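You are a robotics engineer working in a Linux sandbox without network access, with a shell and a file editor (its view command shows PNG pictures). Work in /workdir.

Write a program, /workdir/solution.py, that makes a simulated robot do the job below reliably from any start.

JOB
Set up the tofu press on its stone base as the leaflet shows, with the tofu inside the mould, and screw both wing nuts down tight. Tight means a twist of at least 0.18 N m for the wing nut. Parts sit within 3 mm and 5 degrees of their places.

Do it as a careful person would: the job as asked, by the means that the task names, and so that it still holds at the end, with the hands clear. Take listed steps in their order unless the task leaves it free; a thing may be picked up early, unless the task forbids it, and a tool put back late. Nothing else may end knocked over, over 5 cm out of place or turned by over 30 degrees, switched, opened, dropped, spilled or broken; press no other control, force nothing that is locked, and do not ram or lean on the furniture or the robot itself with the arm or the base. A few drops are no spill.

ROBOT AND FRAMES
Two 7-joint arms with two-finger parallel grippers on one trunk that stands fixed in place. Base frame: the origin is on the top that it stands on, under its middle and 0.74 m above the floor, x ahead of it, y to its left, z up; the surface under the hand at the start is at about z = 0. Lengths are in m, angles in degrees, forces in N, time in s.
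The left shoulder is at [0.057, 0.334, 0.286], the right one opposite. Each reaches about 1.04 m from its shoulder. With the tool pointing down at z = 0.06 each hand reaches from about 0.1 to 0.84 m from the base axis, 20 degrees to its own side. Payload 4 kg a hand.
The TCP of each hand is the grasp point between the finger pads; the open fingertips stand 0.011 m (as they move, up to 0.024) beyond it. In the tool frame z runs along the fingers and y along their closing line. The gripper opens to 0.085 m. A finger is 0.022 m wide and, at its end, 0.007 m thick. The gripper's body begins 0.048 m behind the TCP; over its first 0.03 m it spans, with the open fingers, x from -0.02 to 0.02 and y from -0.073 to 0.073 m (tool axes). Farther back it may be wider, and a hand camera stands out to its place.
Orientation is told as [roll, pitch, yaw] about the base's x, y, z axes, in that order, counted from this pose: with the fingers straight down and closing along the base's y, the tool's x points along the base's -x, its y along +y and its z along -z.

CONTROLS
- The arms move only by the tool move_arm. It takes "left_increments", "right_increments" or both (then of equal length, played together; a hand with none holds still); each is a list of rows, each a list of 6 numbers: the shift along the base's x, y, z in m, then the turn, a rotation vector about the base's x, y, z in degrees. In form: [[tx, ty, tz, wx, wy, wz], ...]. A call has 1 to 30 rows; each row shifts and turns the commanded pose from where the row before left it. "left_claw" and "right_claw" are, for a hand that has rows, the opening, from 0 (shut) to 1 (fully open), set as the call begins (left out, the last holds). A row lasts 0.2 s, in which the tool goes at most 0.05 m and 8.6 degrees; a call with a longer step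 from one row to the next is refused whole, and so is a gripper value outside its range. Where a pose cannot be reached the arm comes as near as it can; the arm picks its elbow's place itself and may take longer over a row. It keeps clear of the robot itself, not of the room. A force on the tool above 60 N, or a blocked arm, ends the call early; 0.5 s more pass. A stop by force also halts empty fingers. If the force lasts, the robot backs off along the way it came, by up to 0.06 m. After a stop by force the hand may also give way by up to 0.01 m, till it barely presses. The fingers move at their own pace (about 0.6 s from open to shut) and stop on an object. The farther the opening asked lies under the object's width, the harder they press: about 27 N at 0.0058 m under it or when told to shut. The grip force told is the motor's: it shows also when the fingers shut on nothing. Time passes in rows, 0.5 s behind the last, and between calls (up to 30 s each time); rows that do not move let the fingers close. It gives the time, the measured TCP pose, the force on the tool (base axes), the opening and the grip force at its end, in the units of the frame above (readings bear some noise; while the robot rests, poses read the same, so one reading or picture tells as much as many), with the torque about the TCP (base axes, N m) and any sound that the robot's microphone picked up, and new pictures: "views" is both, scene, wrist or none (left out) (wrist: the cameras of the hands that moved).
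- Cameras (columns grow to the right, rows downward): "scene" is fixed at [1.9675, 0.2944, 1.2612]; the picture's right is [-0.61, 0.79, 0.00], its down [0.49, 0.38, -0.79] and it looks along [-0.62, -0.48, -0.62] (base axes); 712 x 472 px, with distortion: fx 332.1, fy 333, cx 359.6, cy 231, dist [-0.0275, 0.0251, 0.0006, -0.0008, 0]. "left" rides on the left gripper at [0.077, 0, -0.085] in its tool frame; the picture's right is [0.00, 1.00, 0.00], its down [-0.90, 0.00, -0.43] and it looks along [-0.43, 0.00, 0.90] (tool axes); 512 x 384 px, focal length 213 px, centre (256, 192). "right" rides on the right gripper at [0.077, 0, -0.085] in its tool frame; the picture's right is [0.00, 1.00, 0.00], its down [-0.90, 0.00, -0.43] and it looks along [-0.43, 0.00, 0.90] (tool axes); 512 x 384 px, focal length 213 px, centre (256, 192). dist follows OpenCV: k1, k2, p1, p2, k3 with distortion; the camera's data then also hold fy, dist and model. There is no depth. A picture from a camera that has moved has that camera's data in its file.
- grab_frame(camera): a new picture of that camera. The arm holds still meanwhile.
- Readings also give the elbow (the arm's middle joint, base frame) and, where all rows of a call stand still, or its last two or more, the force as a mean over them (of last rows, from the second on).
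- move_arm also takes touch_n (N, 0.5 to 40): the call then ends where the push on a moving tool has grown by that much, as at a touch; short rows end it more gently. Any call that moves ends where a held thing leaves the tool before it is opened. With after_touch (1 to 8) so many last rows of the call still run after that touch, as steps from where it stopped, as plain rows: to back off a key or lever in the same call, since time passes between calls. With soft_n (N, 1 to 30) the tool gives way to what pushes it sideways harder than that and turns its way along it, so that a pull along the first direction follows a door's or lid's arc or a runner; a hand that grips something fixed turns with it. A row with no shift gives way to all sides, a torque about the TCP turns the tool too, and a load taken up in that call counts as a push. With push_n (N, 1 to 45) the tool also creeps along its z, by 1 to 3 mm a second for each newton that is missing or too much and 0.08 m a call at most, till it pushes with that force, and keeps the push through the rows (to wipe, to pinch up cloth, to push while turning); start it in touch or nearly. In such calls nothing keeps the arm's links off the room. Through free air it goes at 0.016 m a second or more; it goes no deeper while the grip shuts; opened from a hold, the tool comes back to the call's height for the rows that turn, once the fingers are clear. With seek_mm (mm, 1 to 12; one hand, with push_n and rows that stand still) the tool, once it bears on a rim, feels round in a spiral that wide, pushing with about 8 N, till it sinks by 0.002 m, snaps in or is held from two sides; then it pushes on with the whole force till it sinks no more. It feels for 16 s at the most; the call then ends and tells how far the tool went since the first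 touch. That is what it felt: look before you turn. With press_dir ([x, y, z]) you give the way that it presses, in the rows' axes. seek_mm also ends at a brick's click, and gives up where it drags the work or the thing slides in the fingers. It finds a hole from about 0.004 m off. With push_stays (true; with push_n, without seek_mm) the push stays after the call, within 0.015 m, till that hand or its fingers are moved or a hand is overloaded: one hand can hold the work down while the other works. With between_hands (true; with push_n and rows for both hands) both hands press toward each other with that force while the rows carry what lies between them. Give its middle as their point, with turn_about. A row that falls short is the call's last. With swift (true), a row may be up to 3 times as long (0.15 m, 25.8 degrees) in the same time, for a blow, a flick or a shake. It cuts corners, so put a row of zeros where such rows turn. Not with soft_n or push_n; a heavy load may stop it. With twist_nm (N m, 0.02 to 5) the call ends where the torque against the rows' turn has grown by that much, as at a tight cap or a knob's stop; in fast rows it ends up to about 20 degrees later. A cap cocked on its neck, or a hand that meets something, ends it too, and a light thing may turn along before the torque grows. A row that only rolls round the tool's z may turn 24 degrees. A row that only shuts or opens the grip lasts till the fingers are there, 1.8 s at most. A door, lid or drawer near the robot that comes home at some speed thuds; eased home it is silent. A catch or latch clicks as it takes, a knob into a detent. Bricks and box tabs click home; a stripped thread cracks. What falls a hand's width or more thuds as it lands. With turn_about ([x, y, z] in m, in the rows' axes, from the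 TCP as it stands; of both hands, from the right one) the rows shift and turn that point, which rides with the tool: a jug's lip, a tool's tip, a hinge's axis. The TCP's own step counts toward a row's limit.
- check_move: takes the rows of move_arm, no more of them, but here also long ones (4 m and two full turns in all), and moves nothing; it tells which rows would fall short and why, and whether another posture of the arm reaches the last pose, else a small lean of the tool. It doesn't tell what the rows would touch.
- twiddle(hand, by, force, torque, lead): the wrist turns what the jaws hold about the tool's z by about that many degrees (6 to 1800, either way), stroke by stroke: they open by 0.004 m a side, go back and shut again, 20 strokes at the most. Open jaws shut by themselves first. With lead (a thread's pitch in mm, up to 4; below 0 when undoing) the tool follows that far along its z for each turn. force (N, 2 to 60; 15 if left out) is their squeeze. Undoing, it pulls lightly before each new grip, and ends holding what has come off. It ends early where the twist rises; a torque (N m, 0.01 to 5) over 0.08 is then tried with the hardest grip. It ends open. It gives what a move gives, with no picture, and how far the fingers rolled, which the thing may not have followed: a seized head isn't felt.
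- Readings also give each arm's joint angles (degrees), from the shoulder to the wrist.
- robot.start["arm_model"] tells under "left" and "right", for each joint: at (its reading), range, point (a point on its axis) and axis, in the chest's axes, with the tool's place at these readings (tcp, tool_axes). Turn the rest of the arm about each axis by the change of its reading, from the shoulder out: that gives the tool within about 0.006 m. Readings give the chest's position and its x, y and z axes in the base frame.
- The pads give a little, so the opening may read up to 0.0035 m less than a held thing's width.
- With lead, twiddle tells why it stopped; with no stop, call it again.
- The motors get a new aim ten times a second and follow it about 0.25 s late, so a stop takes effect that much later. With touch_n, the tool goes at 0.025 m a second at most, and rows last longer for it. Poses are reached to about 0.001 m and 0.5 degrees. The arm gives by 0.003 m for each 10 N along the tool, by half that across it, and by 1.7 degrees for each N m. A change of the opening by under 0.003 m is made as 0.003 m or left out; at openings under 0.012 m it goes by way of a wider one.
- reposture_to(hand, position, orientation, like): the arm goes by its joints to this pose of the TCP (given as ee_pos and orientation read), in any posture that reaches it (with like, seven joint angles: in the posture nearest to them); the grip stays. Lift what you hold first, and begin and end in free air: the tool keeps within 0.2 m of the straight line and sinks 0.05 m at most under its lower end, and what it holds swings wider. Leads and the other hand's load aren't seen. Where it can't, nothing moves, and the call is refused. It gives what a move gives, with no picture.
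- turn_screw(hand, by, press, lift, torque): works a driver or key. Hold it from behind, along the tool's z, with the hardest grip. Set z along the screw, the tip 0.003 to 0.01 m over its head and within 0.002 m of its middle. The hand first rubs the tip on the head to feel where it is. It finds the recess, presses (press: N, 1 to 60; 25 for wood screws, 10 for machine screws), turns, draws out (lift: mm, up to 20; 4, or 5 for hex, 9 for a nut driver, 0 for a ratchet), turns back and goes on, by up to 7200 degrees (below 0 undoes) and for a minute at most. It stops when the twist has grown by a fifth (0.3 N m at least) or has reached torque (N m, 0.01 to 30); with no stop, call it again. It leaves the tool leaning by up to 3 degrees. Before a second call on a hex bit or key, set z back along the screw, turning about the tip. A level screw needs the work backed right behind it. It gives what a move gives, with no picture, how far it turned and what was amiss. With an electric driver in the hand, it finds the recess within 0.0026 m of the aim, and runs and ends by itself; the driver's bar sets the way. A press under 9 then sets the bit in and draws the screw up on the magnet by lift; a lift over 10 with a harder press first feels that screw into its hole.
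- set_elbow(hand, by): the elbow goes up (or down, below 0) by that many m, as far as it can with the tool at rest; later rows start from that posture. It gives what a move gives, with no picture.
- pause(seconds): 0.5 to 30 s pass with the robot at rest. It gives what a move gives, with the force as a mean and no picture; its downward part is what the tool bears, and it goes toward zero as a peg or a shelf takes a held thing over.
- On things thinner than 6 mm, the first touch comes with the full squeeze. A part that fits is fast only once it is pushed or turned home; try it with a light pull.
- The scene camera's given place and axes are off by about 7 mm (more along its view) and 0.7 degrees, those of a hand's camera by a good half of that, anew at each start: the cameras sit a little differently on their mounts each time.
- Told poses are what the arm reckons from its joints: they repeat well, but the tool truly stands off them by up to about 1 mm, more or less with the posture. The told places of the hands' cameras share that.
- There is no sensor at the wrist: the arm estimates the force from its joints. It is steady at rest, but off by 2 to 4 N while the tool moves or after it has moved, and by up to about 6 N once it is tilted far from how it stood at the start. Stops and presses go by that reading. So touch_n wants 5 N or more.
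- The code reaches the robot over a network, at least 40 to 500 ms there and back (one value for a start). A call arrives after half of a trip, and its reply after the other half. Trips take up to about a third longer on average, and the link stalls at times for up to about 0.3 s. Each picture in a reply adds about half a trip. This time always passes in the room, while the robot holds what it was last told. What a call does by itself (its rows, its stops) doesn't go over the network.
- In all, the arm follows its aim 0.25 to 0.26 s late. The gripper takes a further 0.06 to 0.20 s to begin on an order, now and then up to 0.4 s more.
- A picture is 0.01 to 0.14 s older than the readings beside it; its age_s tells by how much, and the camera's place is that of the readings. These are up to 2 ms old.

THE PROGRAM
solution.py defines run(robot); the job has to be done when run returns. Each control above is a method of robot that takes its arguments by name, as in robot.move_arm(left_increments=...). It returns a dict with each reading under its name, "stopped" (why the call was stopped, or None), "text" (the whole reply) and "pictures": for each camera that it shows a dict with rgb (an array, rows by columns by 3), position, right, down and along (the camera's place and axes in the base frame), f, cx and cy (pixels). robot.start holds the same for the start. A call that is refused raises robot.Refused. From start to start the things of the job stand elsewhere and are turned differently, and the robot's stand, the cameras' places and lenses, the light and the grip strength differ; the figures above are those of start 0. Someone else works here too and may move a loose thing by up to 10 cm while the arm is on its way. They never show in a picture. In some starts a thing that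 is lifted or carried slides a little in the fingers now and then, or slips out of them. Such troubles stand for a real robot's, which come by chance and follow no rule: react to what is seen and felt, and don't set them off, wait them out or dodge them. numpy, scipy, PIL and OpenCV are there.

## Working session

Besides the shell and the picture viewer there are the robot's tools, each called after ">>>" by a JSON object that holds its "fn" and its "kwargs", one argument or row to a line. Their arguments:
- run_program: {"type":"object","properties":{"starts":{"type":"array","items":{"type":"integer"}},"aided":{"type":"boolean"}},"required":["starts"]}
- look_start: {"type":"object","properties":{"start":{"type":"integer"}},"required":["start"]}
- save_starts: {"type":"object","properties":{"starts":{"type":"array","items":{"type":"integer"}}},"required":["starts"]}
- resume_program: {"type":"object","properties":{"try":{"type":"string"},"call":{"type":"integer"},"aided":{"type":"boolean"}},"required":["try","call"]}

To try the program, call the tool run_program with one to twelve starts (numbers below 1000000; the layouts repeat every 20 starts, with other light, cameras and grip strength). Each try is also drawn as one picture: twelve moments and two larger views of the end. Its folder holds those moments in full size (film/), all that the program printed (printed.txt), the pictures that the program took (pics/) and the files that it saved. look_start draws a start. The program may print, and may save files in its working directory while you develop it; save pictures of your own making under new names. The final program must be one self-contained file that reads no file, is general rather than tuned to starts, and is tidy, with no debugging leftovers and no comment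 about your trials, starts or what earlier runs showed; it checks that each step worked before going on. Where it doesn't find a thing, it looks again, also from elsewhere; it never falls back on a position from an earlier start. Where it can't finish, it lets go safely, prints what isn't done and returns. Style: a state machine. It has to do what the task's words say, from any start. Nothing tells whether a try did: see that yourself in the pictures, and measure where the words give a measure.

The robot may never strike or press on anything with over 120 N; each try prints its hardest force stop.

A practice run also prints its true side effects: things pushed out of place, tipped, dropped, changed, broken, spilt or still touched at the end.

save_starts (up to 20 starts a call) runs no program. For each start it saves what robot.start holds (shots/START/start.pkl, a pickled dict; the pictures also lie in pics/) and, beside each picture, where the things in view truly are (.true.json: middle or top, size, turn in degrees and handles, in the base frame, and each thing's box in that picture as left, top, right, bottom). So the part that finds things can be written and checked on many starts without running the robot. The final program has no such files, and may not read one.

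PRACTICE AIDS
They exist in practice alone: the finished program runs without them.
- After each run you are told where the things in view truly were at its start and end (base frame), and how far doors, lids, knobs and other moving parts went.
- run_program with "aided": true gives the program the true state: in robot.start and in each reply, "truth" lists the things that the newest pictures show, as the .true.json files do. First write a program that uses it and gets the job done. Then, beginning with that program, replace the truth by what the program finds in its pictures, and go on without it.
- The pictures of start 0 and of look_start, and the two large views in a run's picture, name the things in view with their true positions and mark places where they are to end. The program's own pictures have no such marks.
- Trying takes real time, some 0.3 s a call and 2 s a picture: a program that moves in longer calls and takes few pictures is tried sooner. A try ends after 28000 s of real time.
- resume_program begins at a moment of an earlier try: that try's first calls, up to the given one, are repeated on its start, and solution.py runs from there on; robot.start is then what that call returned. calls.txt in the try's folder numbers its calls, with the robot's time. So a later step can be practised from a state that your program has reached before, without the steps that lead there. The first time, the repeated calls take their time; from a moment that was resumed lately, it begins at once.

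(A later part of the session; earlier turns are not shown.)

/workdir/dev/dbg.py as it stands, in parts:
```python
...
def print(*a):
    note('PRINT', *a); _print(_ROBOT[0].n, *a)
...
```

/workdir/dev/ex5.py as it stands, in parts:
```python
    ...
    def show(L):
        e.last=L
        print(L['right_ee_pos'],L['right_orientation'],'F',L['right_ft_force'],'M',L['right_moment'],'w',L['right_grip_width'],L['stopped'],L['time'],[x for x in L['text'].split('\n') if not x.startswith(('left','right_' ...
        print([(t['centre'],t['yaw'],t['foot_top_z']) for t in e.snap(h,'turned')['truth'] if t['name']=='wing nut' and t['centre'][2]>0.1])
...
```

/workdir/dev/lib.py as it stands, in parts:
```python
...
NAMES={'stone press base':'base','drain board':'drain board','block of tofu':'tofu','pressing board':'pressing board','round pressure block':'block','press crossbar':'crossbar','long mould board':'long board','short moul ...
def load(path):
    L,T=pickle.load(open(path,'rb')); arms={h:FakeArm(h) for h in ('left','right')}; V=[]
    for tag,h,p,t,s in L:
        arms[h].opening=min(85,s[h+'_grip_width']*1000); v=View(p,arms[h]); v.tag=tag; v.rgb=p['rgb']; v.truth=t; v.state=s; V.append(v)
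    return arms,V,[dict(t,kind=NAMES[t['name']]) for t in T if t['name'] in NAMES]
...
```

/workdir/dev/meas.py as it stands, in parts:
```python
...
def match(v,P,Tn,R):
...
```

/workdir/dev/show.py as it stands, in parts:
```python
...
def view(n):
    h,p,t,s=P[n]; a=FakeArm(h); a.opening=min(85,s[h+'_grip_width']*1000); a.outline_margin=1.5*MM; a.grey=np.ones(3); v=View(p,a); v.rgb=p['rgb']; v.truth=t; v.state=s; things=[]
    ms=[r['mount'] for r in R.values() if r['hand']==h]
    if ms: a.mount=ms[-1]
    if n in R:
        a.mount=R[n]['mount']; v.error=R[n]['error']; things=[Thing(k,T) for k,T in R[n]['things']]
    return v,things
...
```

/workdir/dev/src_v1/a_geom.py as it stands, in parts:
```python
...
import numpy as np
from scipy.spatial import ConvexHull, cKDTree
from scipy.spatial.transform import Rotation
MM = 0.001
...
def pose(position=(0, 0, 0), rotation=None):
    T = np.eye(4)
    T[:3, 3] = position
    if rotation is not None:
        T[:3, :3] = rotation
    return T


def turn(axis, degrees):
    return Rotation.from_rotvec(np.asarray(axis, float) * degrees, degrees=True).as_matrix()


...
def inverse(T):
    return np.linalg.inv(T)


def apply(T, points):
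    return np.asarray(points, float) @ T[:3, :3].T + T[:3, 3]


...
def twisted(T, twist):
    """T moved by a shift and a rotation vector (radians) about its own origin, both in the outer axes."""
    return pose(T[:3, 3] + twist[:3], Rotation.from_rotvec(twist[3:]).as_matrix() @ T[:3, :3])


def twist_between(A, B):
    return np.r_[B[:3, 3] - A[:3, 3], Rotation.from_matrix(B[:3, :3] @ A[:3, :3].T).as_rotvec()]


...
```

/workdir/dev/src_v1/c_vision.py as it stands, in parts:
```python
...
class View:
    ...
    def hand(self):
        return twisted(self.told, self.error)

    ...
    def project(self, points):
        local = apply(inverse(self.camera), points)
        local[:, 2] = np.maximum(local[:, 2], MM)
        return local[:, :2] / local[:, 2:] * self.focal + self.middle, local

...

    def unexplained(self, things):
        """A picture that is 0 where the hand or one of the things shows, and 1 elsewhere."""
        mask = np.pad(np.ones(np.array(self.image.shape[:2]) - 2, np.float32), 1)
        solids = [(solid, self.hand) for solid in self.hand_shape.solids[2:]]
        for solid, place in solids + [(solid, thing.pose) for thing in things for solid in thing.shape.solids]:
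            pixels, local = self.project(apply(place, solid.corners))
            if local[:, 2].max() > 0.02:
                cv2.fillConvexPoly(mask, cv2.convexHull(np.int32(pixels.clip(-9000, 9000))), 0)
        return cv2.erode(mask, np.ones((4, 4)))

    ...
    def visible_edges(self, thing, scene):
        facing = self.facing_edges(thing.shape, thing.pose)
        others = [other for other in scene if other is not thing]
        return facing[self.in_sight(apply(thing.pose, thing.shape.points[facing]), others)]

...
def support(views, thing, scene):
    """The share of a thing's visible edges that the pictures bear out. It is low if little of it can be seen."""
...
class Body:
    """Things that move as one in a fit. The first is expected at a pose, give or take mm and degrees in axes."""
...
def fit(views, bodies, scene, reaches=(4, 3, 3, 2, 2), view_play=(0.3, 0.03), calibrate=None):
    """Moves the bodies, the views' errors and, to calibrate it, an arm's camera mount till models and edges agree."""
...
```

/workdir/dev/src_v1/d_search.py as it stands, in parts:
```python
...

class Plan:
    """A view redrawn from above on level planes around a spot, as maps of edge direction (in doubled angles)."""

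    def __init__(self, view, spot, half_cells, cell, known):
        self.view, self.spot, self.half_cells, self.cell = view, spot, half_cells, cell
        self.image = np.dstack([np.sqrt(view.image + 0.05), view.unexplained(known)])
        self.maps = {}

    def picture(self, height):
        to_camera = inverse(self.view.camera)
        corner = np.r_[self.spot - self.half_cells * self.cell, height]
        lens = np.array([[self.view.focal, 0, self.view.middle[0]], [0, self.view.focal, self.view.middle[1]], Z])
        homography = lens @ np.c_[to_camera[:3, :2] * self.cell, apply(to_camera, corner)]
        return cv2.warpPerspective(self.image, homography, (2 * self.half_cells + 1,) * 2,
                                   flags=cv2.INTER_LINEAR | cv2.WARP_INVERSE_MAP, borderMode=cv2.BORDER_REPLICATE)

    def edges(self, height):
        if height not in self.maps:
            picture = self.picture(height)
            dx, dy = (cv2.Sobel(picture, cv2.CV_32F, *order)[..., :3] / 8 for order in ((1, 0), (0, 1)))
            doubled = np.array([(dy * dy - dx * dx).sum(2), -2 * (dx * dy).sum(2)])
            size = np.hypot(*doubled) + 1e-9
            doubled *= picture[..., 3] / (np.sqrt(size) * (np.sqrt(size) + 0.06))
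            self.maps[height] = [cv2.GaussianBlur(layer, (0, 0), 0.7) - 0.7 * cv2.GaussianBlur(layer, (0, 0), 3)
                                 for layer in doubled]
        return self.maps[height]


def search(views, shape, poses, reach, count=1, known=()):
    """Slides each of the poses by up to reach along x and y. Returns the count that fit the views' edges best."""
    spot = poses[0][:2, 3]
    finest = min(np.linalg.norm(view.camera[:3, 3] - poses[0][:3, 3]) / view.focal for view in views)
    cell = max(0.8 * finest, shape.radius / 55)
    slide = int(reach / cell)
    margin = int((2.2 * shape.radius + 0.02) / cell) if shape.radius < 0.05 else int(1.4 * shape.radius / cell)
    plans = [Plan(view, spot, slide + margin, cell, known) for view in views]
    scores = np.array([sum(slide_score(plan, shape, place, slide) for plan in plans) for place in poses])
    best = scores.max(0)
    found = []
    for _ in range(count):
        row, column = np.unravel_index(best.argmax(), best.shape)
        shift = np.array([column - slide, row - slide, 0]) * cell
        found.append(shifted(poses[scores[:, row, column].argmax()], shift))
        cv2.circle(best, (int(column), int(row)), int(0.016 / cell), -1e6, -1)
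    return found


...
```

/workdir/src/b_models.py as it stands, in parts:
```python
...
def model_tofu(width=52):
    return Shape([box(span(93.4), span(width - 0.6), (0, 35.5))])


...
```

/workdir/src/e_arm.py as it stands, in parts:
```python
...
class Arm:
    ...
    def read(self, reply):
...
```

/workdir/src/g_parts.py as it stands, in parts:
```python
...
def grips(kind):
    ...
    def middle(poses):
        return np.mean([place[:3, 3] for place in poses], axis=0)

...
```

```bash
cd /workdir && ./n 025_start7 190 385 "$(cat X)" | cut -c1-150 | head -70
```

```text
 191 watch 0.68 0.69 chg [-0.08 0.02 0.21] [0.02 -0.08 -0.01] err [0.03 -0. 9.04] [-0.14 -0.35 -0.12] F -0.90 T[1 1 -2]/0
 193 watch 0.68 0.67 chg [-0.15 -0.01 0.15] [0.02 -0.16 0.02] err [-0.14 0. 5.19] [-0.16 -0.43 -0.13] F -0.20 T[1 0 -2]/0
 195 watch 0.69 0.66 chg [-0.1 -0.16 0.19] [0.05 -0.07 0.16] err [-0.05 0.33 3.42] [-0.19 -0.1 -0.03] F 1.50 T[0 0 -3]/0
 195 BLOCKED 3.57
 197 watch 0.68 0.69 chg [-0.17 -0.05 0.27] [0.12 -0.13 0.01] err [-0.26 -0.04 11.49] [-0.25 -0.01 -0.06] F 0.00 T[1 0 -3]/0
 199 watch 0.69 0.69 chg [-0.13 0.02 0.21] [-0.02 -0.08 -0.01] err [-0.07 0.01 9.03] [-0.25 -0.02 -0.09] F -0.80 T[1 1 -2]/0
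 201 watch 0.68 0.67 chg [-0.13 -0.06 0.19] [0.04 -0.08 0.03] err [-0.15 -0.18 5.24] [-0.26 -0.07 -0.07] F 0.20 T[1 1 -2]/0
 203 watch 0.67 0.68 chg [-0.08 -0.18 0.18] [0.08 -0.06 0.16] err [-0.44 0.01 3.06] [-0.03 -0.25 -0.17] F 1.00 T[1 0 -2]/0
 203 BLOCKED 3.39
 205 watch 0.69 0.69 chg [-0.1 0.03 0.24] [0.05 -0.09 -0.03] err [0.33 -0.17 11.17] [-0.09 -0.21 -0.11] F -2.10 T[0 1 -2]/0
 207 watch 0.72 0.70 chg [-0.03 0.02 0.21] [-0.05 -0.02 -0.01] err [0.24 -0.03 9.45] [-0.06 -0.3 -0.09] F -1.40 T[1 1 -2]/0
 209 watch 0.72 0.67 chg [-0.03 0.02 0.19] [-0.04 -0.04 0.04] err [0.33 -0.02 4.06] [-0.06 -0.3 -0.12] F -0.30 T[0 1 -2]/0
 211 watch 0.69 0.69 chg [-0.1 -0.31 0.2] [0.22 -0.03 0.17] err [-0.47 -0.12 2.96] [-0.11 -0.07 0.32] F 0.30 T[1 1 -2]/0
 211 BLOCKED 3.06
 213 watch 0.71 0.69 chg [-0.24 -0.15 0.27] [0.14 -0.13 -0.02] err [-0.47 -0.19 11.07] [-0.16 -0.02 0.25] F 0.10 T[1 1 -2]/0
 215 watch 0.71 0.70 chg [-0.19 -0.07 0.2] [0.03 -0.09 -0.03] err [0.12 0.46 9.18] [0.08 0.01 -0.11] F -0.20 T[0 0 -1]/0
 217 watch 0.72 0.70 chg [-0.17 -0.03 0.21] [0.03 -0.11 -0.02] err [0.31 0.51 8.92] [0.08 -0.1 -0.07] F -0.40 T[1 0 -2]/0
 219 watch 0.72 0.70 chg [-0.14 -0.03 0.21] [0.02 -0.12 -0.02] err [0.3 0.44 9.84] [0.06 -0.09 -0.08] F -1.10 T[1 0 -2]/0
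 221 watch 0.71 0.66 chg [-0.06 -0.11 0.26] [0.04 -0.04 0.11] err [0.18 0.25 5.39] [0.07 -0.14 -0.09] F -0.20 T[1 0 -1]/0
 223 watch 0.71 0.68 chg [0.15 -0.16 0.4] [0.02 0.19 0.25] err [-0.57 0.22 2.26] [0.06 -0.11 -0.06] F 0.80 T[1 0 -1]/0
 223 BLOCKED 2.40
 225 watch 0.73 0.70 chg [-0.09 0.05 0.23] [-0.03 -0.07 0.01] err [0.13 0.1 9.72] [-0.05 0.2 -0.06] F -0.40 T[0 1 -1]/0
 227 watch 0.72 0.68 chg [0.03 -0.14 0.29] [0.05 0.05 0.14] err [-0.24 -0.08 5.4] [-0.07 0.22 -0.15] F 0.40 T[1 0 -1]/0
 229 watch 0.70 0.67 chg [0.4 -0.12 0.64] [0.1 0.45 0.07] err [-0.68 0.18 2.01] [-0.05 0.06 0.15] F 0.70 T[1 0 -1]/0
 229 BLOCKED 2.09
 231 watch 0.75 0.70 chg [0.24 -0.04 0.54] [0.14 0.3 -0.06] err [-0.51 -0.69 9.84] [-0.1 0.19 0.07] F -0.50 T[0 0 -1]/0
 233 watch 0.81 0.69 chg [0.12 0.1 0.45] [0.01 0.16 -0.11] err [0.09 0.48 9.14] [-0.06 0.3 0.21] F -0.80 T[1 0 0]/0
 235 watch 0.78 0.69 chg [-0.05 0.04 0.27] [0.04 -0.02 -0.04] err [-0.2 0.13 9.34] [-0.12 0.28 0.17] F -0.10 T[0 1 0]/0
 237 watch 0.73 0.69 chg [0.01 -0.04 0.24] [0.02 0.01 0.04] err [-0.56 -0.06 5.02] [-0.13 0.33 0.14] F 0.10 T[1 0 0]/0
 239 watch 0.73 0.69 chg [0.08 -0.04 0.34] [0.05 0.08 0.03] err [-0.92 -0.24 1.08] [-0.1 0.26 -0.24] F 3.90 T[0 0 0]/0
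 241 watch 0.72 0.67 chg [0.11 -0.05 0.32] [0.04 0.12 0.06] err [-1.03 0.38 1.18] [0.03 0.09 0.12] F 0.90 T[1 0 0]/0
 249 INSPECT long board 0.81 [-0.75 0.19 0.19] [-0.05 0.06 -0.15] T[1 0 1]/0
 255 examine 0.86 [489.35 279.88 33.95] [0. 0. 1.] T[1 0 1]/0
 255 plan [('left', 'fit', 0, 69, [534, 43, 29])]
 262 pick 0.94 [0.02 -0.33 0.53] 9.90 43.40 [1.9 0. 2.5]
 265 watch 0.80 0.02 chg [0.6 0.27 0.47] [-0.01 -0.17 -0.15] err [174.4 -164.7 -6.59] [0.12 0.09 -53.98] F -1.00 T[1 0 1]/0
 268 watch 0.71 0.72 chg [0.39 0.15 0.26] [-0.02 -0.14 0.01] err [-0.38 0.57 35.86] [0.03 0.19 -0.19] F 0.60 T[0 1 1]/0
 270 watch 0.81 0.62 chg [0.14 0.07 0.12] [-0.02 0.07 -0.01] err [-0. -0.43 26.8] [0.14 -0.24 0.35] F 0.10 T[1 1 1]/0
 272 watch 0.79 0.64 chg [0.11 0.09 0.17] [-0.04 0.03 -0.01] err [0.95 -0.3 24.79] [0.15 -0.19 -0.15] F 0.10 T[0 0 1]/0
 274 watch 0.83 0.66 chg [0.15 0.09 0.25] [-0.05 0.1 -0.04] err [-0.26 0.58 22.16] [0.1 -0.16 -0.11] F 0.20 T[0 1 2]/0
 276 watch 0.84 0.65 chg [0.11 0.12 0.24] [-0.12 0.11 -0.01] err [-0.85 0.51 21.06] [0.11 0.33 -0.12] F -0.50 T[1 1 2]/0
 278 watch 0.80 0.64 chg [0.13 0. 0.23] [-0.01 0.12 -0.] err [0.37 -0.91 21.96] [-0.37 0.34 0.39] F 0.90 T[0 0 2]/1
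 280 watch 0.83 0.64 chg [0.07 -0.02 0.14] [0.01 0.08 -0.01] err [0.17 0.5 21.34] [0.18 -0.11 -0.15] F 0.30 T[0 1 1]/0
 282 watch 0.83 0.64 chg [0.03 -0.01 0.1] [0.01 0.05 0.01] err [-0.05 0.37 21.51] [0.18 -0.05 -0.14] F 0.50 T[0 1 1]/0
 284 watch 0.84 0.56 chg [0.02 0.01 0.05] [-0.01 0.06 0.01] err [-0.14 0.35 17.57] [0.17 -0.04 -0.2] F 0.50 T[0 1 2]/0
 286 watch 0.82 0.54 chg [0.03 0.07 0.03] [-0.06 0.03 0.] err [-0.22 -0.56 14.81] [-0.29 -0.07 0.34] F 0.00 T[0 1 2]/0
 288 watch 0.84 0.53 chg [-0.03 -0.01 0.04] [0.01 -0.04 0.01] err [0.51 -0.52 13.38] [-0.29 -0.04 -0.15] F -0.10 T[0 1 1]/0
 290 watch 0.85 0.54 chg [-0.02 0.01 0.01] [-0.01 -0.01 0.01] err [0.5 0.14 13.17] [0.24 -0.01 -0.17] F 0.10 T[0 1 1]/0
 292 watch 0.86 0.51 chg [-0.02 0. 0.04] [0.02 -0.03 -0.01] err [0.51 0.06 10.1] [0.24 0.01 -0.15] F -0.30 T[0 1 2]/0
 294 watch 0.83 0.53 chg [-0.03 -0.06 0.04] [0.08 -0.04 -0.02] err [0.48 0.02 5.14] [0.21 -0.03 -0.15] F -0.30 T[0 1 2]/0
 296 watch 0.84 0.52 chg [-0.01 -0.11 0.02] [0.1 -0.01 -0.01] err [-0.71 0.46 -1.13] [0.08 0.12 0.25] F -0.40 T[1 1 2]/0
 304 INSPECT long board 0.75 [-0.42 0.31 0.26] [0.16 0.13 0.28] T[1 1 0]/0
 310 examine 0.82 [639.19 279.77 34.42] [0. 0.01 1.] T[1 0 1]/0
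 310 plan [('left', 'fit', 0, 28, [559, -16, 29])]
 317 pick 0.99 [0.48 -0.52 0.19] 9.90 43.60 [1.6 0.4 2.4]
 320 watch 0.41 0.08 chg [-0.69 -0. -0.] [0.02 0.56 -0.17] err [108.68 -287.9 -5.43] [0.34 -0.16 36.46] F -0.60 T[0 0 -7]/3
 323 watch 0.32 0.80 chg [-0.08 0.09 0.03] [0.32 0.01 -0.62] err [-0.13 0.86 75.35] [0.22 -0.29 -0.25] F 1.00 T[2 2 -9]/6
 325 watch 0.46 0.78 chg [-0.05 0.3 0.06] [0.94 -0.07 -1.17] err [-0.41 0.07 67.32] [0.09 0.27 0.61] F 0.30 T[1 1 -9]/6
 327 watch 0.46 0.79 chg [-0.06 0.01 0.02] [0.06 0.02 -0.15] err [-0.41 -0.02 64.49] [0.1 0.28 0.23] F -0.30 T[2 1 -9]/6
 329 watch 0.47 0.78 chg [-0.05 -0. 0.02] [-0.02 0.01 0.02] err [-0.37 -0.08 62.22] [0.1 0.29 0.24] F 0.50 T[1 1 -9]/6
 331 watch 0.44 0.79 chg [-0.01 0. 0.02] [0. -0.03 0.03] err [0.47 0.22 60.99] [-0.18 -0.08 -0.19] F 1.60 T[2 1 -8]/6
 333 watch 0.40 0.79 chg [0. -0. 0.02] [-0.01 -0.04 0.03] err [0.6 -0.8 62.18] [-0.21 -0.04 -0.21] F 0.70 T[2 1 -9]/6
 335 watch 0.47 0.79 chg [-0.02 -0.01 0.02] [-0.02 -0.01 -0.02] err [-0.14 -0.06 60.39] [0.13 -0.03 0.16] F 0.20 T[1 1 -9]/6
 337 watch 0.48 0.81 chg [0.02 0. 0.02] [0. -0.05 -0.] err [-0.28 0.14 58.19] [0.04 -0.01 0.12] F 0.60 T[1 1 -8]/6
 339 watch 0.47 0.79 chg [-0.4 0.04 0.06] [0.07 0.2 0.15] err [-0.24 -0.1 41.61] [0.02 0.02 0.19] F -0.10 T[0 0 -8]/4
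 339 BLOCKED 41.64
 341 watch 0.47 0.79 chg [-0.39 0.03 0.06] [0.05 0.21 0.12] err [0.12 -0.27 49.66] [0.03 0.02 0.15] F 0.50 T[0 0 -8]/4
 343 watch 0.55 0.79 chg [-0.16 0.04 0.08] [0.06 -0.01 0.13] err [-0.23 0.37 36.35] [0.02 0.05 0.02] F -0.80 T[0 0 -8]/3
 345 watch 0.56 0.74 chg [0. -0. 0.01] [-0. -0.01 -0.04] err [-0.06 0.77 33.81] [-0.02 0.06 0.02] F 0.20 T[1 0 -7]/3
 347 watch 0.53 0.77 chg [0.04 -0. 0.01] [0. -0.03 -0.05] err [0.11 -0.4 31.68] [0.07 0.07 0.06] F 0.90 T[0 0 -8]/3
```

```bash
cd /workdir && cat > dev/h1.py <<'EOF'
# true slide per watch picture
exec(open('/workdir/dev/lib.py').read())
import re
for run in sorted(glob.glob('/workdir/runs/025_*'),key=lambda s:int(s.split('start')[1])):
    out=[];last=None
    for l in open(run+'/notes.txt',errors='ignore'):
        m=re.match(r'\s*(\d+) pick \[\'(.*)\'\]',l)
        if m: kind=m.group(2)[:5]; last=None; out.append('\n   '+kind)
        if 'watch' in l and 'T[' in l:
            t=re.search(r'T\[(.*)\]/(\d+)',l); v=[int(x) for x in t.group(1).split()]; tilt=int(t.group(2))
            if last is None or abs(v[2]-last[0])>=2 or (abs(tilt-last[1])>=2 and kind!='wing '):
                out.append('%s:%d/%d'%(l.split()[0],v[2],tilt)); last=(v[2],tilt)
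    txt=' '.join(out); print(run[-7:], ' |'.join(x for x in txt.split('\n   ') if len(x.split())>2 or re.search(r':-[2-9]',x)))
P,R=pickle.load(open('/workdir/runs/025_start7/log.pkl','rb'))
print([t for t in P[323][2] if 'short' in t['name']][0])
EOF
python dev/h1.py; ./n 025_start12 436 460 "zzz" | cut -c1-200; ./n 025_start10 60 80 "zzz" | cut -c1-200
```

```text
_start2 long  198:0/0 223:2/0  |short 249:0/0 264:1/2 292:1/0 
_start3 tofu 108:1/0 112:-6/1 120:-4/0 122:-2/0 126:1/2  |short 244:1/1 247:-2/2 275:0/1  |press 386:1/0 389:-7/1
_start4 long  166:0/0 191:2/0  |press 370:1/0 373:2/2 385:3/0  |wing  499:0/100 502:3/32 515:5/32 566:7/20
_start5 drain 70:0/0 73:-7/3 83:-4/0
_start6 press 388:0/0 395:1/2 
_start7 long  148:1/1 151:-4/0 191:-2/0 233:0/0  |short 320:-7/3 323:-9/6 339:-8/4 357:-7/1
_start8 short 299:-5/3 322:-5/1
_start9 press 334:1/0 343:1/2 
start10 tofu 129:1/0 132:-8/1 148:-6/0 150:-4/0 152:-1/0 162:1/0  |long  190:1/0 193:-5/0 215:-3/0 275:-1/1
start11 
start12 cross 472:1/0 495:2/2 499:1/0 
start13 
{'name': 'short mould board', 'centre': [0.561, -0.015, 0.126], 'size': [0.106, 0.01, 0.06], 'yaw': 53.0, 'tilt': 6, 'foot_top_z': [0.091, 0.161]}
 442 pick 0.95 [-0.41 0.66 0.32] 28.10 26.40 [1. -1.1 -0.1]
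 445 watch 0.60 0.00 chg [1. 0.47 1.06] [-0.02 -0.94 -0.05] err [192.05 333.77 -89.97] [0.7 0.48 -37.9] F -1.30 T[-1 1 0]/0
 445 carry crossbar
 447 stop: stopped in row 4 (left hand): the held thing left the tool; the commanded pose is now the measured one
 447 PRINT crossbar: the left hand did not reach its goal (stopped in row 4 (left hand): the held thing left the tool; the commanded pose is now the measured one)
 447 recover crossbar
 450 next_part crossbar
 450 examine crossbar
 456 examine 0.50 [520.66 358.42 37.92] [-0.04 0.16 0.99] T[3 -6 -18]/0
 456 nearby [(0.48)]
 456 PRINT crossbar: it is not where it was seen
 456 recover crossbar
 456 next_part crossbar
 456 examine crossbar
 60 examine 0.81 [607.61 -267.83 18.19] [-0. 0. 1.] T[1 0 1]/0
 60 plan drain board
 60 plan [('right', 'fit', 0, 65, [535, 7, 21])]
 60 pick drain board
 67 pick 0.78 [0.06 0.16 0.2] 14.10 44.90 [-0.1 -1.5 0.]
 69 stop: stopped in row 4 (right hand): the held thing left the tool; the commanded pose is now the measured one
 71 PRINT drain board: it slipped out of the fingers
 71 recover drain board
 74 next_part drain board
 74 examine drain board
 80 examine 0.81 [609.12 -267.97 18.3] [-0. 0. 1.] T[1 0 1]/0
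 80 plan drain board
 80 plan [('right', 'fit', 0, 65, [535, 7, 21])]
 80 pick drain board
```

```bash
cd /workdir && python - <<'EOF'
import re
s=open('src/d_search.py').read()
old=s[s.index("class Plan:"):s.index("def search(")]
new='''def edge_directions(picture, blur=0.7):
    """Two maps of a picture's edges, by their doubled angles. The picture's fourth layer masks them."""
    dx, dy = (cv2.Sobel(picture, cv2.CV_32F, *order)[..., :3] / 8 for order in ((1, 0), (0, 1)))
    doubled = np.array([(dy * dy - dx * dx).sum(2), -2 * (dx * dy).sum(2)])
    size = np.hypot(*doubled) + 1e-9
    doubled *= picture[..., 3] / (np.sqrt(size) * (np.sqrt(size) + 0.06))
    return [cv2.GaussianBlur(layer, (0, 0), blur) - 0.7 * cv2.GaussianBlur(layer, (0, 0), 3) for layer in doubled]


class Plan:
    """A view redrawn from above on level planes around a spot, as maps of its edges."""

    def __init__(self, view, spot, half_cells, cell, known):
        self.view, self.spot, self.half_cells, self.cell = view, spot, half_cells, cell
        self.image = view.masked(known)
        self.maps = {}

    def picture(self, height):
        to_camera = inverse(self.view.camera)
        corner = np.r_[self.spot - self.half_cells * self.cell, height]
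        lens = np.array([[self.view.focal, 0, self.view.middle[0]], [0, self.view.focal, self.view.middle[1]], Z])
        homography = lens @ np.c_[to_camera[:3, :2] * self.cell, apply(to_camera, corner)]
        return cv2.warpPerspective(self.image, homography, (2 * self.half_cells + 1,) * 2,
                                   flags=cv2.INTER_LINEAR | cv2.WARP_INVERSE_MAP, borderMode=cv2.BORDER_REPLICATE)

    def edges(self, height):
        if height not in self.maps:
            self.maps[height] = edge_directions(self.picture(height))
        return self.maps[height]


'''
s=s.replace(old,new)
s+='''

def search_in_hand(view, part, scene, count=4):
    """The likeliest poses of a gripped part that may have slid along the pads and tipped about their closing line."""
    maps = edge_directions(view.masked([]), 1.0)
    chosen = view.visible_edges(part, scene)
    points = apply(part.pose, part.shape.points[chosen])
    ahead = points + 0.5 * MM * part.shape.tangents[chosen] @ part.pose[:3, :3].T
    pads = view.hand @ pose(12 * MM * Z)
    shifts = np.array([(x, 0, z) for x in np.arange(-6, 6.1) for z in np.arange(-4, 14.1)]) * MM @ pads[:3, :3].T
    tips = [pads @ pose(rotation=turn(Y, angle)) @ inverse(pads) for angle in np.arange(-10, 10.1)]
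    scores = []
    for tip in tips:
        along = view.project(apply(tip, ahead))[0] - view.project(apply(tip, points))[0]
        angles = 2 * np.arctan2(along[:, 1], along[:, 0])
        pixels = view.project((shifts[:, None] + apply(tip, points)).reshape(-1, 3))[0]
        pixels = np.float32(pixels).reshape(len(shifts), -1, 2)
        scores.append(sum(cv2.remap(layer, pixels, None, cv2.INTER_LINEAR) @ share
                          for layer, share in zip(maps, (np.cos(angles), np.sin(angles)))))
    scores = np.reshape(scores, (len(tips), 13, -1))
    peaks = np.where(scores == maximum_filter(scores, 3), scores, -np.inf).reshape(len(tips), -1)
    best = np.unravel_index(np.argsort(-peaks, axis=None)[:count], peaks.shape)
    return [pose(shifts[shift]) @ tips[tip] @ part.pose for tip, shift in zip(*best)]
'''
open('src/d_search.py','w').write(s)
s=open('src/c_vision.py').read()
s=s.replace('''    def unexplained(self, things):
        """A picture that is 0 where the hand or one of the things shows, and 1 elsewhere."""''','''    def masked(self, things):
        """The picture with a fourth layer, which is 0 where the hand or one of the things shows and 1 elsewhere."""''')
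s=s.replace("        return cv2.erode(mask, np.ones((4, 4)))","        return np.dstack([np.sqrt(self.image + 0.05), cv2.erode(mask, np.ones((4, 4)))])")
open('src/c_vision.py','w').write(s)
s=open('src/a_geom.py').read()
s=s.replace("from scipy.spatial import","from scipy.ndimage import maximum_filter\nfrom scipy.spatial import",1)
open('src/a_geom.py','w').write(s)
EOF
cat > dev/h2.py <<'EOF'
# offline test of the in-hand search
import sys; args=sys.argv[1:]; sys.argv=['x','025_start2']
exec(open('/workdir/dev/show.py').read())
import re
def seqs(run):
    out=[]
    for l in open(run+'/notes.txt',errors='ignore'):
        m=re.match(r"\s*(\d+) (pick|take_over) \['(.*)'\]",l)
        if m: kind=m.group(3)
        m=re.match(r"\s*(\d+) pick [01]\.",l)
        if m: out.append([kind,int(m.group(1))+1,[]])
        if 'watch' in l: out[-1][2].append(int(l.split()[0]))
    return out
def truth(v,kind,c):
    T=[t for t in v.truth if NAMES.get(t['name'])==kind]
    return min(T,key=lambda t:np.linalg.norm(t['centre']-c)) if T else None
def each(starts,kinds=None,step=7):
  global P,R
  for s in starts:
    run=f'/workdir/runs/025_start{s}'
    P,R=pickle.load(open(run+'/log.pkl','rb')); R={r['n']:r for r in R}
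    for kind,n0,ns in seqs(run):
        if n0 not in R or not ns or (kinds and kind[:4] not in kinds): continue
        v,things=view(n0); part=min((t for t in things if t.kind==kind),key=lambda t:np.linalg.norm(t.centre-v.hand[:3,3]))
        h=inverse(v.hand)@part.pose
        g=min(grips(kind),key=lambda g:np.linalg.norm(twist_between(inverse(g.hand),h)*(1,1,1,.05,.05,.05)))
        astray=twist_between(np.eye(4),h@g.hand)*(1,0,1,0,1,0); h0=twisted(np.eye(4),astray)@inverse(g.hand)
        for n in ns[:2]+ns[2::step]:
            if n not in R: continue
            v,things=view(n); part=min((t for t in things if t.kind==kind),key=lambda t:np.linalg.norm(t.centre-v.hand[:3,3]))
            if kind=='tofu': part.shape=model_tofu(round(v.arm.opening))
            yield s,n,kind,v,things,part,h0
def cmp(v,part):
    t=truth(v,part.kind,part.centre)
    if t is None: return np.zeros(3),0
    return (t['centre']-part.centre)*1000, t['tilt']-np.degrees(np.arccos(min(1,abs(part.pose[2,2]))))
if __name__=='__main__' and args and args[0]=='go':
  bad=0;N=0;E=[];t0=time.time()
  for s,n,kind,v,things,part,h0 in each([2,3,4,5,6,7,8,9,10,12]):
    part.pose=v.hand@h0; res=[]
    for i,place in enumerate([part.pose]+search_in_hand(v,part,things)):
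        part.pose=place
        fit([v],[Body([part],(1.5,1,1.5),(1.5,1.5,2),place,v.hand[:3,:3])],things,reaches=(3,3,2,2),view_play=(0.01,0.001))
        res.append((support([v],part,things),i,part.pose,*cmp(v,part)))
    best=max(res,key=lambda r:r[0]+0.04*(r[1]==0)); N+=1; E.append((kind,np.r_[best[3],best[4]]))
    if np.abs(best[3]-(0.5,0.3,0.5)).max()>2 or abs(best[4])>2:
        bad+=1; print(s,n,kind[:5],best[1],' '.join('%.2f(%d,%d,%d/%d)'%(r[0],*np.round(r[3]),round(r[4])) for r in res))
  print(N,bad,time.time()-t0)
  for k in set(e[0] for e in E): A=np.array([e[1] for e in E if e[0]==k]); print(k,len(A),A.mean(0),A.std(0))
EOF
python dev/h2.py go
```

```text
Traceback (most recent call last):
  File "/workdir/dev/h2.py", line 39, in <module>
    for s,n,kind,v,things,part,h0 in each([2,3,4,5,6,7,8,9,10,12]):
                                     ~~~~^^^^^^^^^^^^^^^^^^^^^^^^^
  File "/workdir/dev/h2.py", line 24, in each
    v,things=view(n0); part=min((t for t in things if t.kind==kind),key=lambda t:np.linalg.norm(t.centre-v.hand[:3,3]))
             ~~~~^^^^
  File "<string>", line 11, in view
  File "<string>", line 273, in __init__
  File "<string>", line 267, in model
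KeyError: 'hand'
```

```bash
cd /workdir && sed -i "s/things=\[Thing(k,T) for k,T in R\[n\]\['things'\]\]/things=[Thing(k,T) for k,T in R[n]['things'] if k!='hand']/" dev/show.py && python dev/h2.py go
```

```text
2 119 tofu 4 0.71(-1,1,1/1) 0.73(1,1,4/-4) 0.75(1,1,1/-4) 0.63(2,1,7/-5) 0.81(1,0,-2/-4)
2 156 long  1 0.79(0,0,1/-1) 0.88(1,0,4/-2) 0.70(1,0,10/0) 0.75(0,0,12/-1) 0.74(1,0,2/-1)
2 158 long  1 0.71(0,0,1/1) 0.83(1,0,4/0) 0.67(1,0,10/1) 0.72(1,0,13/-2) 0.72(2,0,2/-3)
2 203 long  1 0.82(0,-1,1/0) 0.91(1,-1,3/-2) 0.60(3,-1,2/-4) 0.65(0,-1,1/-3) 0.75(3,-1,9/-8)
2 319 short 3 0.90(-1,-1,1/0) 0.94(-1,0,5/0) 0.96(-1,-2,4/-6) 0.96(-1,-1,5/-3) 0.85(-1,1,2/-2)
2 466 cross 1 0.65(-1,0,1/0) 0.71(-2,0,2/-1) 0.65(0,0,1/-1) 0.62(3,-1,2/0) 0.64(-6,1,2/0)
3 114 tofu 3 0.49(-2,1,-5/-1) 0.67(-2,5,6/-7) 0.53(-2,5,7/-8) 0.79(0,-2,-1/-5) 0.78(-1,2,1/-1)
3 128 tofu 0 0.76(-1,2,3/0) 0.75(-1,4,6/-5) 0.76(0,2,3/-1) 0.71(-1,3,0/-6) 0.54(0,-3,5/-2)
3 247 short 1 0.80(-1,0,-1/2) 0.93(1,0,2/-8) 0.87(1,0,3/-3) 0.81(0,0,2/-1) 0.93(3,0,5/-8)
3 249 short 1 0.74(-1,0,0/1) 0.99(1,0,3/-8) 0.85(0,0,2/-2) 0.92(4,0,7/-8) 0.92(3,0,6/-2)
3 263 short 1 0.83(-1,0,0/1) 0.99(0,0,2/-7) 0.99(0,0,2/-5) 0.86(-1,0,0/1) 0.91(2,0,5/-8)
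3 277 short 2 0.82(0,-1,0/1) 0.99(1,-1,2/-5) 0.99(1,-1,3/-7) 0.84(0,-1,1/1) 0.80(-1,-1,0/-6)
3 314 short 3 0.85(-1,-1,1/1) 0.94(0,-1,2/-3) 0.88(1,-1,4/-6) 0.96(0,-1,2/-9) 0.86(2,-1,5/-8)
3 316 short 4 0.81(-1,0,1/1) 0.96(0,0,3/-7) 0.94(0,0,2/-5) 0.90(0,0,2/-3) 0.96(1,0,3/-9)
3 330 short 2 0.91(0,0,1/0) 0.97(1,0,3/-6) 0.98(1,0,2/-4) 0.97(1,0,2/-2) 0.97(1,0,3/-8)
3 344 short 2 0.92(-1,0,1/1) 0.97(1,0,3/-8) 0.98(0,0,2/-4) 0.98(0,0,2/-2) 0.89(2,0,5/-5)
3 358 short 3 0.91(0,-1,1/-1) 0.99(1,-1,2/-5) 0.98(0,-1,2/-3) 0.99(1,-1,3/-7) 0.98(1,-1,3/-9)
3 386 press 0 0.90(-1,2,1/-3) 0.90(-1,2,1/-3) 0.41(0,2,12/-1) 0.41(0,2,11/-1) 0.40(0,2,13/-4)
3 389 press 3 0.30(-2,2,-7/1) 0.55(-8,4,-11/-1) 0.56(-7,4,-11/-3) 0.61(-7,4,-12/-5) 0.46(-6,3,3/-7)
3 391 press 4 0.41(-1,2,-6/0) 0.53(-2,3,1/-7) 0.53(-2,3,0/-5) 0.52(-2,3,2/-9) 0.55(-3,3,0/-2)
3 405 press 1 0.43(-2,1,-8/-1) 0.62(-2,1,1/-3) 0.44(-5,3,-9/-2) 0.54(-6,3,-6/-9) 0.55(-3,3,2/-11)
3 419 press 4 0.26(-2,3,-7/-1) 0.43(-3,3,-1/-2) 0.49(-3,3,-2/-4) 0.50(-2,2,-3/-4) 0.70(-2,2,-3/-9)
3 433 press 1 0.35(-1,2,-7/-2) 0.58(-2,2,0/-4) 0.46(-2,3,-2/-3) 0.42(-4,3,-11/-5) 0.33(1,2,-4/-11)
4 132 tofu 4 0.75(1,1,1/1) 0.77(2,1,1/-4) 0.68(2,1,3/-4) 0.76(0,1,1/0) 0.84(1,1,-1/-4)
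4 134 tofu 4 0.75(1,1,1/1) 0.79(2,1,0/-4) 0.79(1,1,1/0) 0.69(3,1,3/-4) 0.83(2,1,-2/-4)
4 166 long  1 0.79(1,2,0/-1) 0.83(1,2,0/-1) 0.66(1,6,-4/-4) 0.55(1,4,-3/-5) 0.73(1,-1,-4/-5)
4 169 long  4 0.60(-1,2,1/0) 0.57(4,1,8/-7) 0.55(4,1,10/-7) 0.64(3,1,2/-7) 0.65(3,1,-3/-7)
4 171 long  4 0.66(0,2,1/0) 0.59(4,1,7/-7) 0.70(4,1,-2/-7) 0.56(5,0,10/-7) 0.74(4,1,2/-7)
4 373 press 0 0.80(2,0,3/1) 0.81(2,0,3/1) 0.56(1,1,1/-6) 0.61(1,1,0/-7) 0.53(-3,1,1/-3)
4 467 cross 3 0.76(0,1,1/1) 0.80(-1,1,1/1) 0.80(4,0,1/1) 0.81(4,0,2/1) 0.44(1,1,-4/-6)
4 499 wing  2 0.27(2,-2,0/12) 0.30(11,4,8/11) 0.32(11,3,4/11) 0.31(7,1,3/11) 0.31(4,-1,2/11)
4 502 wing  2 0.28(1,-2,3/7) 0.36(3,3,5/7) 0.37(4,5,6/7) 0.27(3,6,6/7) 0.24(5,8,7/7)
4 515 wing  1 0.17(1,-2,5/7) 0.23(-1,1,14/17) 0.16(-1,0,11/-3) 0.22(-1,1,10/16) 0.19(0,-1,4/16)
4 518 wing  0 0.27(0,0,4/17) 0.22(0,4,7/7) 0.24(0,2,4/7) 0.26(1,0,1/7) 0.30(-1,7,10/9)
4 520 wing  1 0.25(0,1,5/17) 0.31(-1,8,12/7) 0.30(-1,7,10/8) 0.29(-1,5,7/10) 0.29(-1,5,7/8)
4 534 wing  0 0.25(0,0,5/18) 0.28(-1,7,11/8) 0.29(-1,5,8/8) 0.28(0,3,5/8) 0.27(0,1,2/8)
4 548 wing  1 0.20(-1,0,6/18) 0.27(-2,7,12/9) 0.24(-1,0,4/9) 0.24(-1,2,6/9) 0.18(-1,4,3/9)
4 562 wing  1 0.19(0,-1,6/19) 0.28(-1,7,11/10) 0.22(-1,3,8/11) 0.18(1,-6,20/11) 0.16(1,-8,17/13)
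4 576 wing  1 0.18(0,0,6/21) 0.26(-2,7,11/11) 0.22(-1,3,8/11) 0.21(-1,1,5/11) 0.22(0,-1,3/11)
4 590 wing  4 0.18(0,0,7/21) 0.22(-1,4,10/12) 0.23(-1,1,6/12) 0.22(0,0,3/11) 0.26(-1,7,12/11)
4 604 wing  3 0.16(0,0,6/21) 0.22(-1,3,8/12) 0.23(0,1,6/12) 0.25(-1,7,12/11) 0.24(0,0,3/12)
4 618 wing  2 0.19(0,0,7/21) 0.20(-1,5,10/15) 0.24(-1,7,12/12) 0.24(-1,7,12/15) 0.22(-1,3,7/14)
6 146 long  0 0.87(-2,1,1/-1) 0.82(-2,0,3/-1) 0.78(-2,1,4/-1) 0.68(-1,3,7/-4) 0.69(-1,1,6/-6)
6 149 long  0 0.83(-2,1,0/0) 0.77(-2,0,4/-1) 0.58(-2,-4,6/-1) 0.64(-2,0,9/0) 0.72(-2,-3,7/-4)
6 151 long  0 0.85(-2,1,0/0) 0.79(-1,0,4/-1) 0.70(-1,0,8/1) 0.72(-2,-2,5/-3) 0.57(-1,-1,6/-6)
6 165 long  0 0.87(-2,1,0/0) 0.82(-2,0,3/-1) 0.71(-2,1,8/0) 0.62(-2,0,4/-3) 0.49(-2,-5,6/-1)
6 195 long  0 0.83(-2,1,1/0) 0.82(-2,0,3/0) 0.77(-2,2,8/-3) 0.77(-2,1,6/0) 0.66(-2,2,8/-2)
6 198 long  1 0.74(-3,1,1/1) 0.78(-3,-1,3/-1) 0.60(-3,-3,6/-3) 0.75(-3,-3,4/0) 0.57(-2,1,10/-1)
6 200 long  1 0.77(-2,1,1/-1) 0.81(-2,-1,3/-3) 0.68(-2,-3,6/-5) 0.68(-2,0,7/-2) 0.62(-2,1,7/-5)
6 214 long  1 0.76(-2,1,2/0) 0.83(-2,-1,4/-2) 0.59(-2,-1,10/-1) 0.61(-2,-3,7/-4) 0.63(-2,3,7/-5)
6 228 long  0 0.81(-2,1,1/-1) 0.81(-2,0,3/-1) 0.69(-2,-1,3/-3) 0.78(-2,0,5/-1) 0.65(-1,1,10/-2)
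6 252 short 0 0.98(-2,0,0/-2) 0.86(-1,-2,4/-8) 0.84(-1,-1,6/-5) 0.73(-1,2,9/-1) 0.89(-1,1,5/-1)
6 317 short 0 1.00(-2,-1,1/0) 0.97(-2,-2,3/-4) 0.94(-2,4,9/-6) 0.92(-2,-2,3/-6) 0.97(-2,1,6/-1)
6 320 short 1 0.90(-1,0,1/0) 0.98(0,-1,3/-5) 0.87(0,0,9/0) 0.86(0,-1,3/-1) 0.88(1,0,6/-1)
6 322 short 3 0.88(-2,0,1/0) 0.94(-1,0,5/-3) 0.89(1,0,6/1) 0.97(0,-1,1/-4) 0.81(0,0,11/1)
6 336 short 1 0.93(-2,0,0/0) 0.97(-1,1,2/-4) 0.93(-1,1,5/-4) 0.82(-1,1,8/-1) 0.88(-1,0,1/-1)
6 477 cross 0 0.75(-2,0,0/0) 0.78(-2,1,2/-1) 0.65(-2,-5,3/-1) 0.44(-2,-1,-4/-10) 0.44(-1,5,-6/-10)
6 479 cross 0 0.84(-2,0,0/0) 0.82(-2,1,2/-1) 0.83(-2,2,2/-1) 0.73(-2,-5,2/-1) 0.73(-2,-5,2/-1)
7 114 tofu 3 0.74(1,-1,1/0) 0.65(1,-1,0/-3) 0.79(0,-1,1/-1) 0.84(1,-1,-1/-5) 0.70(1,-2,4/-5)
7 116 tofu 3 0.72(0,-1,1/0) 0.82(1,-1,-1/-5) 0.82(0,-1,1/-1) 0.84(1,-1,-1/-5) 0.78(1,-2,4/-5)
7 153 long  1 0.67(1,0,-3/0) 0.86(1,0,3/-2) 0.74(-1,1,8/-4) 0.55(-2,2,6/-5) 0.54(0,1,7/-6)
7 181 long  1 0.71(1,1,-3/0) 0.85(2,0,3/-1) 0.75(-1,2,8/-5) 0.68(-2,3,6/-6) 0.62(0,2,6/-7)
7 223 long  4 0.71(0,1,-2/-2) 0.74(0,0,1/-1) 0.75(-1,1,7/-4) 0.54(0,1,7/-6) 0.78(0,0,5/0)
7 237 long  1 0.69(1,0,-3/-1) 0.80(1,0,3/0) 0.78(-1,1,8/-4) 0.55(0,1,8/-6) 0.54(1,0,9/-5)
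7 320 short 1 0.46(0,-1,-7/2) 1.00(0,-2,2/-5) 1.00(0,-1,2/-2) 0.91(0,0,5/0) 0.90(0,2,7/3)
7 323 short 1 0.40(2,2,-9/6) 0.95(1,0,1/-2) 0.92(0,-1,2/-4) 0.84(-2,-4,7/-4) 0.90(-1,-2,5/0)
7 325 short 1 0.46(1,1,-9/6) 0.95(0,0,1/-2) 0.91(0,-1,2/-4) 0.88(-2,-3,6/-4) 0.86(-2,-3,6/-2)
7 339 short 1 0.45(1,1,-8/4) 0.99(0,-1,2/-2) 0.98(0,-1,1/-1) 0.98(-1,-1,2/-6) 0.91(-1,-3,5/1)
7 353 short 2 0.52(1,0,-7/3) 0.97(0,-1,2/-5) 0.97(0,0,2/-2) 0.91(-1,-2,5/0) 0.89(2,2,-2/-5)
7 367 short 1 0.47(0,-1,-7/1) 1.00(0,-1,3/-3) 0.93(1,1,6/-1) 0.93(-1,-2,4/1) 0.88(-1,-3,0/-8)
8 73 drain 0 0.79(-1,-2,0/-1) 0.79(-1,-2,0/-1) 0.41(2,-1,3/-9) 0.39(0,-2,-2/-7) 0.36(7,-1,12/-11)
8 75 drain 0 0.78(-1,-2,0/0) 0.78(-1,-2,0/0) 0.36(0,-2,-2/-7) 0.40(8,-1,12/-10) 0.40(8,-1,12/-10)
8 112 tofu 2 0.58(0,-2,0/-1) 0.76(2,-1,2/-5) 0.84(1,-2,-2/-6) 0.75(2,-1,3/-6) 0.39(2,-1,8/-7)
8 114 tofu 3 0.61(0,-2,1/0) 0.76(2,-1,2/-6) 0.75(2,-1,3/-6) 0.82(1,-2,-2/-6) 0.46(2,-1,8/-7)
8 299 short 1 0.54(0,-1,-5/3) 1.00(0,-2,2/-3) 1.00(0,-1,2/-2) 0.89(0,-3,-2/-7) 0.93(0,0,4/1)
8 302 short 2 0.56(0,-1,-6/3) 0.96(0,-1,1/-3) 0.98(0,-2,1/-6) 0.91(0,-4,5/-7) 0.90(0,-6,8/-7)
8 304 short 3 0.56(0,-1,-6/3) 0.97(0,-2,2/-2) 0.97(0,-3,2/-5) 0.99(0,-3,2/-7) 0.89(0,-6,7/-7)
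8 318 short 2 0.47(0,-1,-5/3) 0.98(0,-2,2/-2) 0.99(0,-3,2/-7) 0.95(0,0,-2/-6) 0.93(0,0,-2/-4)
8 332 short 1 0.74(-1,-3,-4/0) 1.00(-1,-3,3/-5) 0.99(-1,-4,3/-8) 0.87(-1,-1,-1/-3) 0.92(-1,-5,6/-1)
8 346 short 1 0.72(-1,-3,-4/0) 0.99(0,-3,3/-4) 0.93(-1,0,6/-4) 0.91(0,-5,0/-8) 0.84(-1,-1,-1/-4)
9 237 short 1 0.84(0,0,0/1) 0.94(1,1,3/-6) 0.93(1,0,2/-4) 0.91(1,1,3/-8) 0.83(-1,-1,-1/-6)
9 251 short 1 0.92(0,0,0/0) 0.99(2,0,3/-7) 0.98(2,1,3/-9) 0.95(-1,-1,-1/-6) 0.95(0,-1,-1/-8)
9 417 cross 3 0.77(0,0,1/1) 0.81(0,1,1/1) 0.82(-2,4,1/1) 0.82(2,-4,2/0) 0.44(2,-4,-1/-5)
9 464 wing  0 0.65(0,-2,1/0) 0.65(0,-2,1/0) 0.69(-1,-4,0/0) 0.64(2,1,2/0) 0.57(4,3,3/0)
9 618 wing  4 0.66(0,-1,-1/2) 0.59(1,4,4/3) 0.63(1,1,2/3) 0.58(2,8,6/2) 0.71(0,-2,-1/2)
10 132 tofu 4 0.23(2,0,-8/0) 0.74(4,1,5/-4) 0.75(3,0,2/-5) 0.57(-1,0,4/-3) 0.77(-1,0,0/-3)
10 134 tofu 1 0.37(1,1,-7/-1) 0.76(2,0,5/-4) 0.71(2,0,2/-5) 0.66(-2,0,2/-3) 0.56(-2,0,5/-5)
10 148 tofu 3 0.51(1,1,-5/-2) 0.78(2,0,3/-4) 0.72(2,0,5/-5) 0.86(2,0,-1/-4) 0.72(-2,0,2/-2)
10 162 tofu 3 0.68(2,-1,1/-1) 0.73(3,0,4/-4) 0.64(3,0,7/-4) 0.77(3,-1,2/-4) 0.61(3,1,10/-5)
10 193 long  2 0.64(1,1,-3/-1) 0.50(6,1,10/-8) 0.80(1,1,3/-2) 0.78(1,1,6/0) 0.68(4,1,4/-1)
10 195 long  2 0.69(1,1,-3/0) 0.45(5,1,10/-7) 0.83(1,1,3/0) 0.63(4,2,4/0) 0.60(4,1,7/-1)
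10 209 long  1 0.67(1,1,-3/1) 0.83(1,1,3/0) 0.60(6,1,9/-7) 0.82(1,1,7/0) 0.74(-1,1,8/-3)
10 237 long  3 0.62(1,1,-3/-1) 0.79(0,1,2/0) 0.64(5,1,10/-7) 0.79(1,1,6/0) 0.67(4,1,4/-2)
12 201 long  1 0.73(0,1,1/-1) 0.79(1,1,3/-2) 0.44(4,4,10/-8) 0.54(-3,-1,0/-2) 0.57(3,4,4/-8)
12 280 short 2 0.92(-1,1,0/-1) 0.94(0,-1,4/-8) 0.99(0,0,2/-4) 0.92(-1,0,5/-3) 0.88(-3,3,10/-4)
12 313 short 2 0.76(0,0,0/-1) 0.87(1,-1,3/-10) 0.92(1,-1,3/-8) 0.89(-2,3,9/-6) 0.86(0,0,6/-5)
12 315 short 1 0.81(0,1,0/-1) 0.92(1,-1,4/-8) 0.90(0,1,7/-3) 0.90(-1,2,9/0) 0.88(2,-2,2/-10)
12 329 short 2 0.92(0,0,1/1) 0.94(1,-1,4/-8) 0.97(1,-1,4/-6) 0.96(1,-1,3/-2) 0.94(0,0,2/0)
12 343 short 1 0.95(0,0,1/1) 0.99(0,-1,3/-6) 0.98(1,-1,3/-8) 0.93(-1,0,6/-1) 0.93(1,-2,5/-3)
12 445 cross 0 0.85(-3,1,2/-1) 0.81(-3,0,4/-1) 0.75(5,0,3/-1) 0.42(-9,0,0/-9) 0.39(-10,0,1/-9)
12 472 cross 0 0.83(-2,1,2/-1) 0.82(-2,0,3/-1) 0.73(5,1,3/-1) 0.38(-9,0,2/-10) 0.40(-10,0,4/-9)
12 525 wing  3 0.27(3,2,-1/8) 0.31(6,-2,7/8) 0.30(7,-2,3/8) 0.31(5,-1,6/7) 0.30(7,-3,5/8)
299 102 45.23467206954956
drain board 37 [ 0.25  0.01  0.44 -0.21] [0.71 1.03 0.48 0.26]
tofu 30 [ 0.68 -0.04  0.23 -1.92] [0.96 1.16 1.49 2.27]
pressing board 21 [-0.63  1.06  0.22 -1.57] [1.85 1.1  2.91 2.31]
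long board 80 [-0.15  0.27  1.61 -0.62] [1.08 0.9  1.17 1.21]
block 16 [-0.3   0.41 -0.61 -0.24] [0.73 0.66 0.43 0.37]
short board 74 [ 0.07 -0.5   1.44 -2.35] [0.74 0.99 1.12 3.04]
crossbar 21 [-0.58  0.05  1.3  -0.18] [1.46 1.12 0.58 0.7 ]
wing nut 20 [0.43 2.54 6.06 7.32] [3.06 3.73 5.09 6.13]
```

```bash
cd /workdir && S=1.3 python dev/show.py 025_start7 318p 323p 146p 151p 112p 262p
```

```text
(no output)
```

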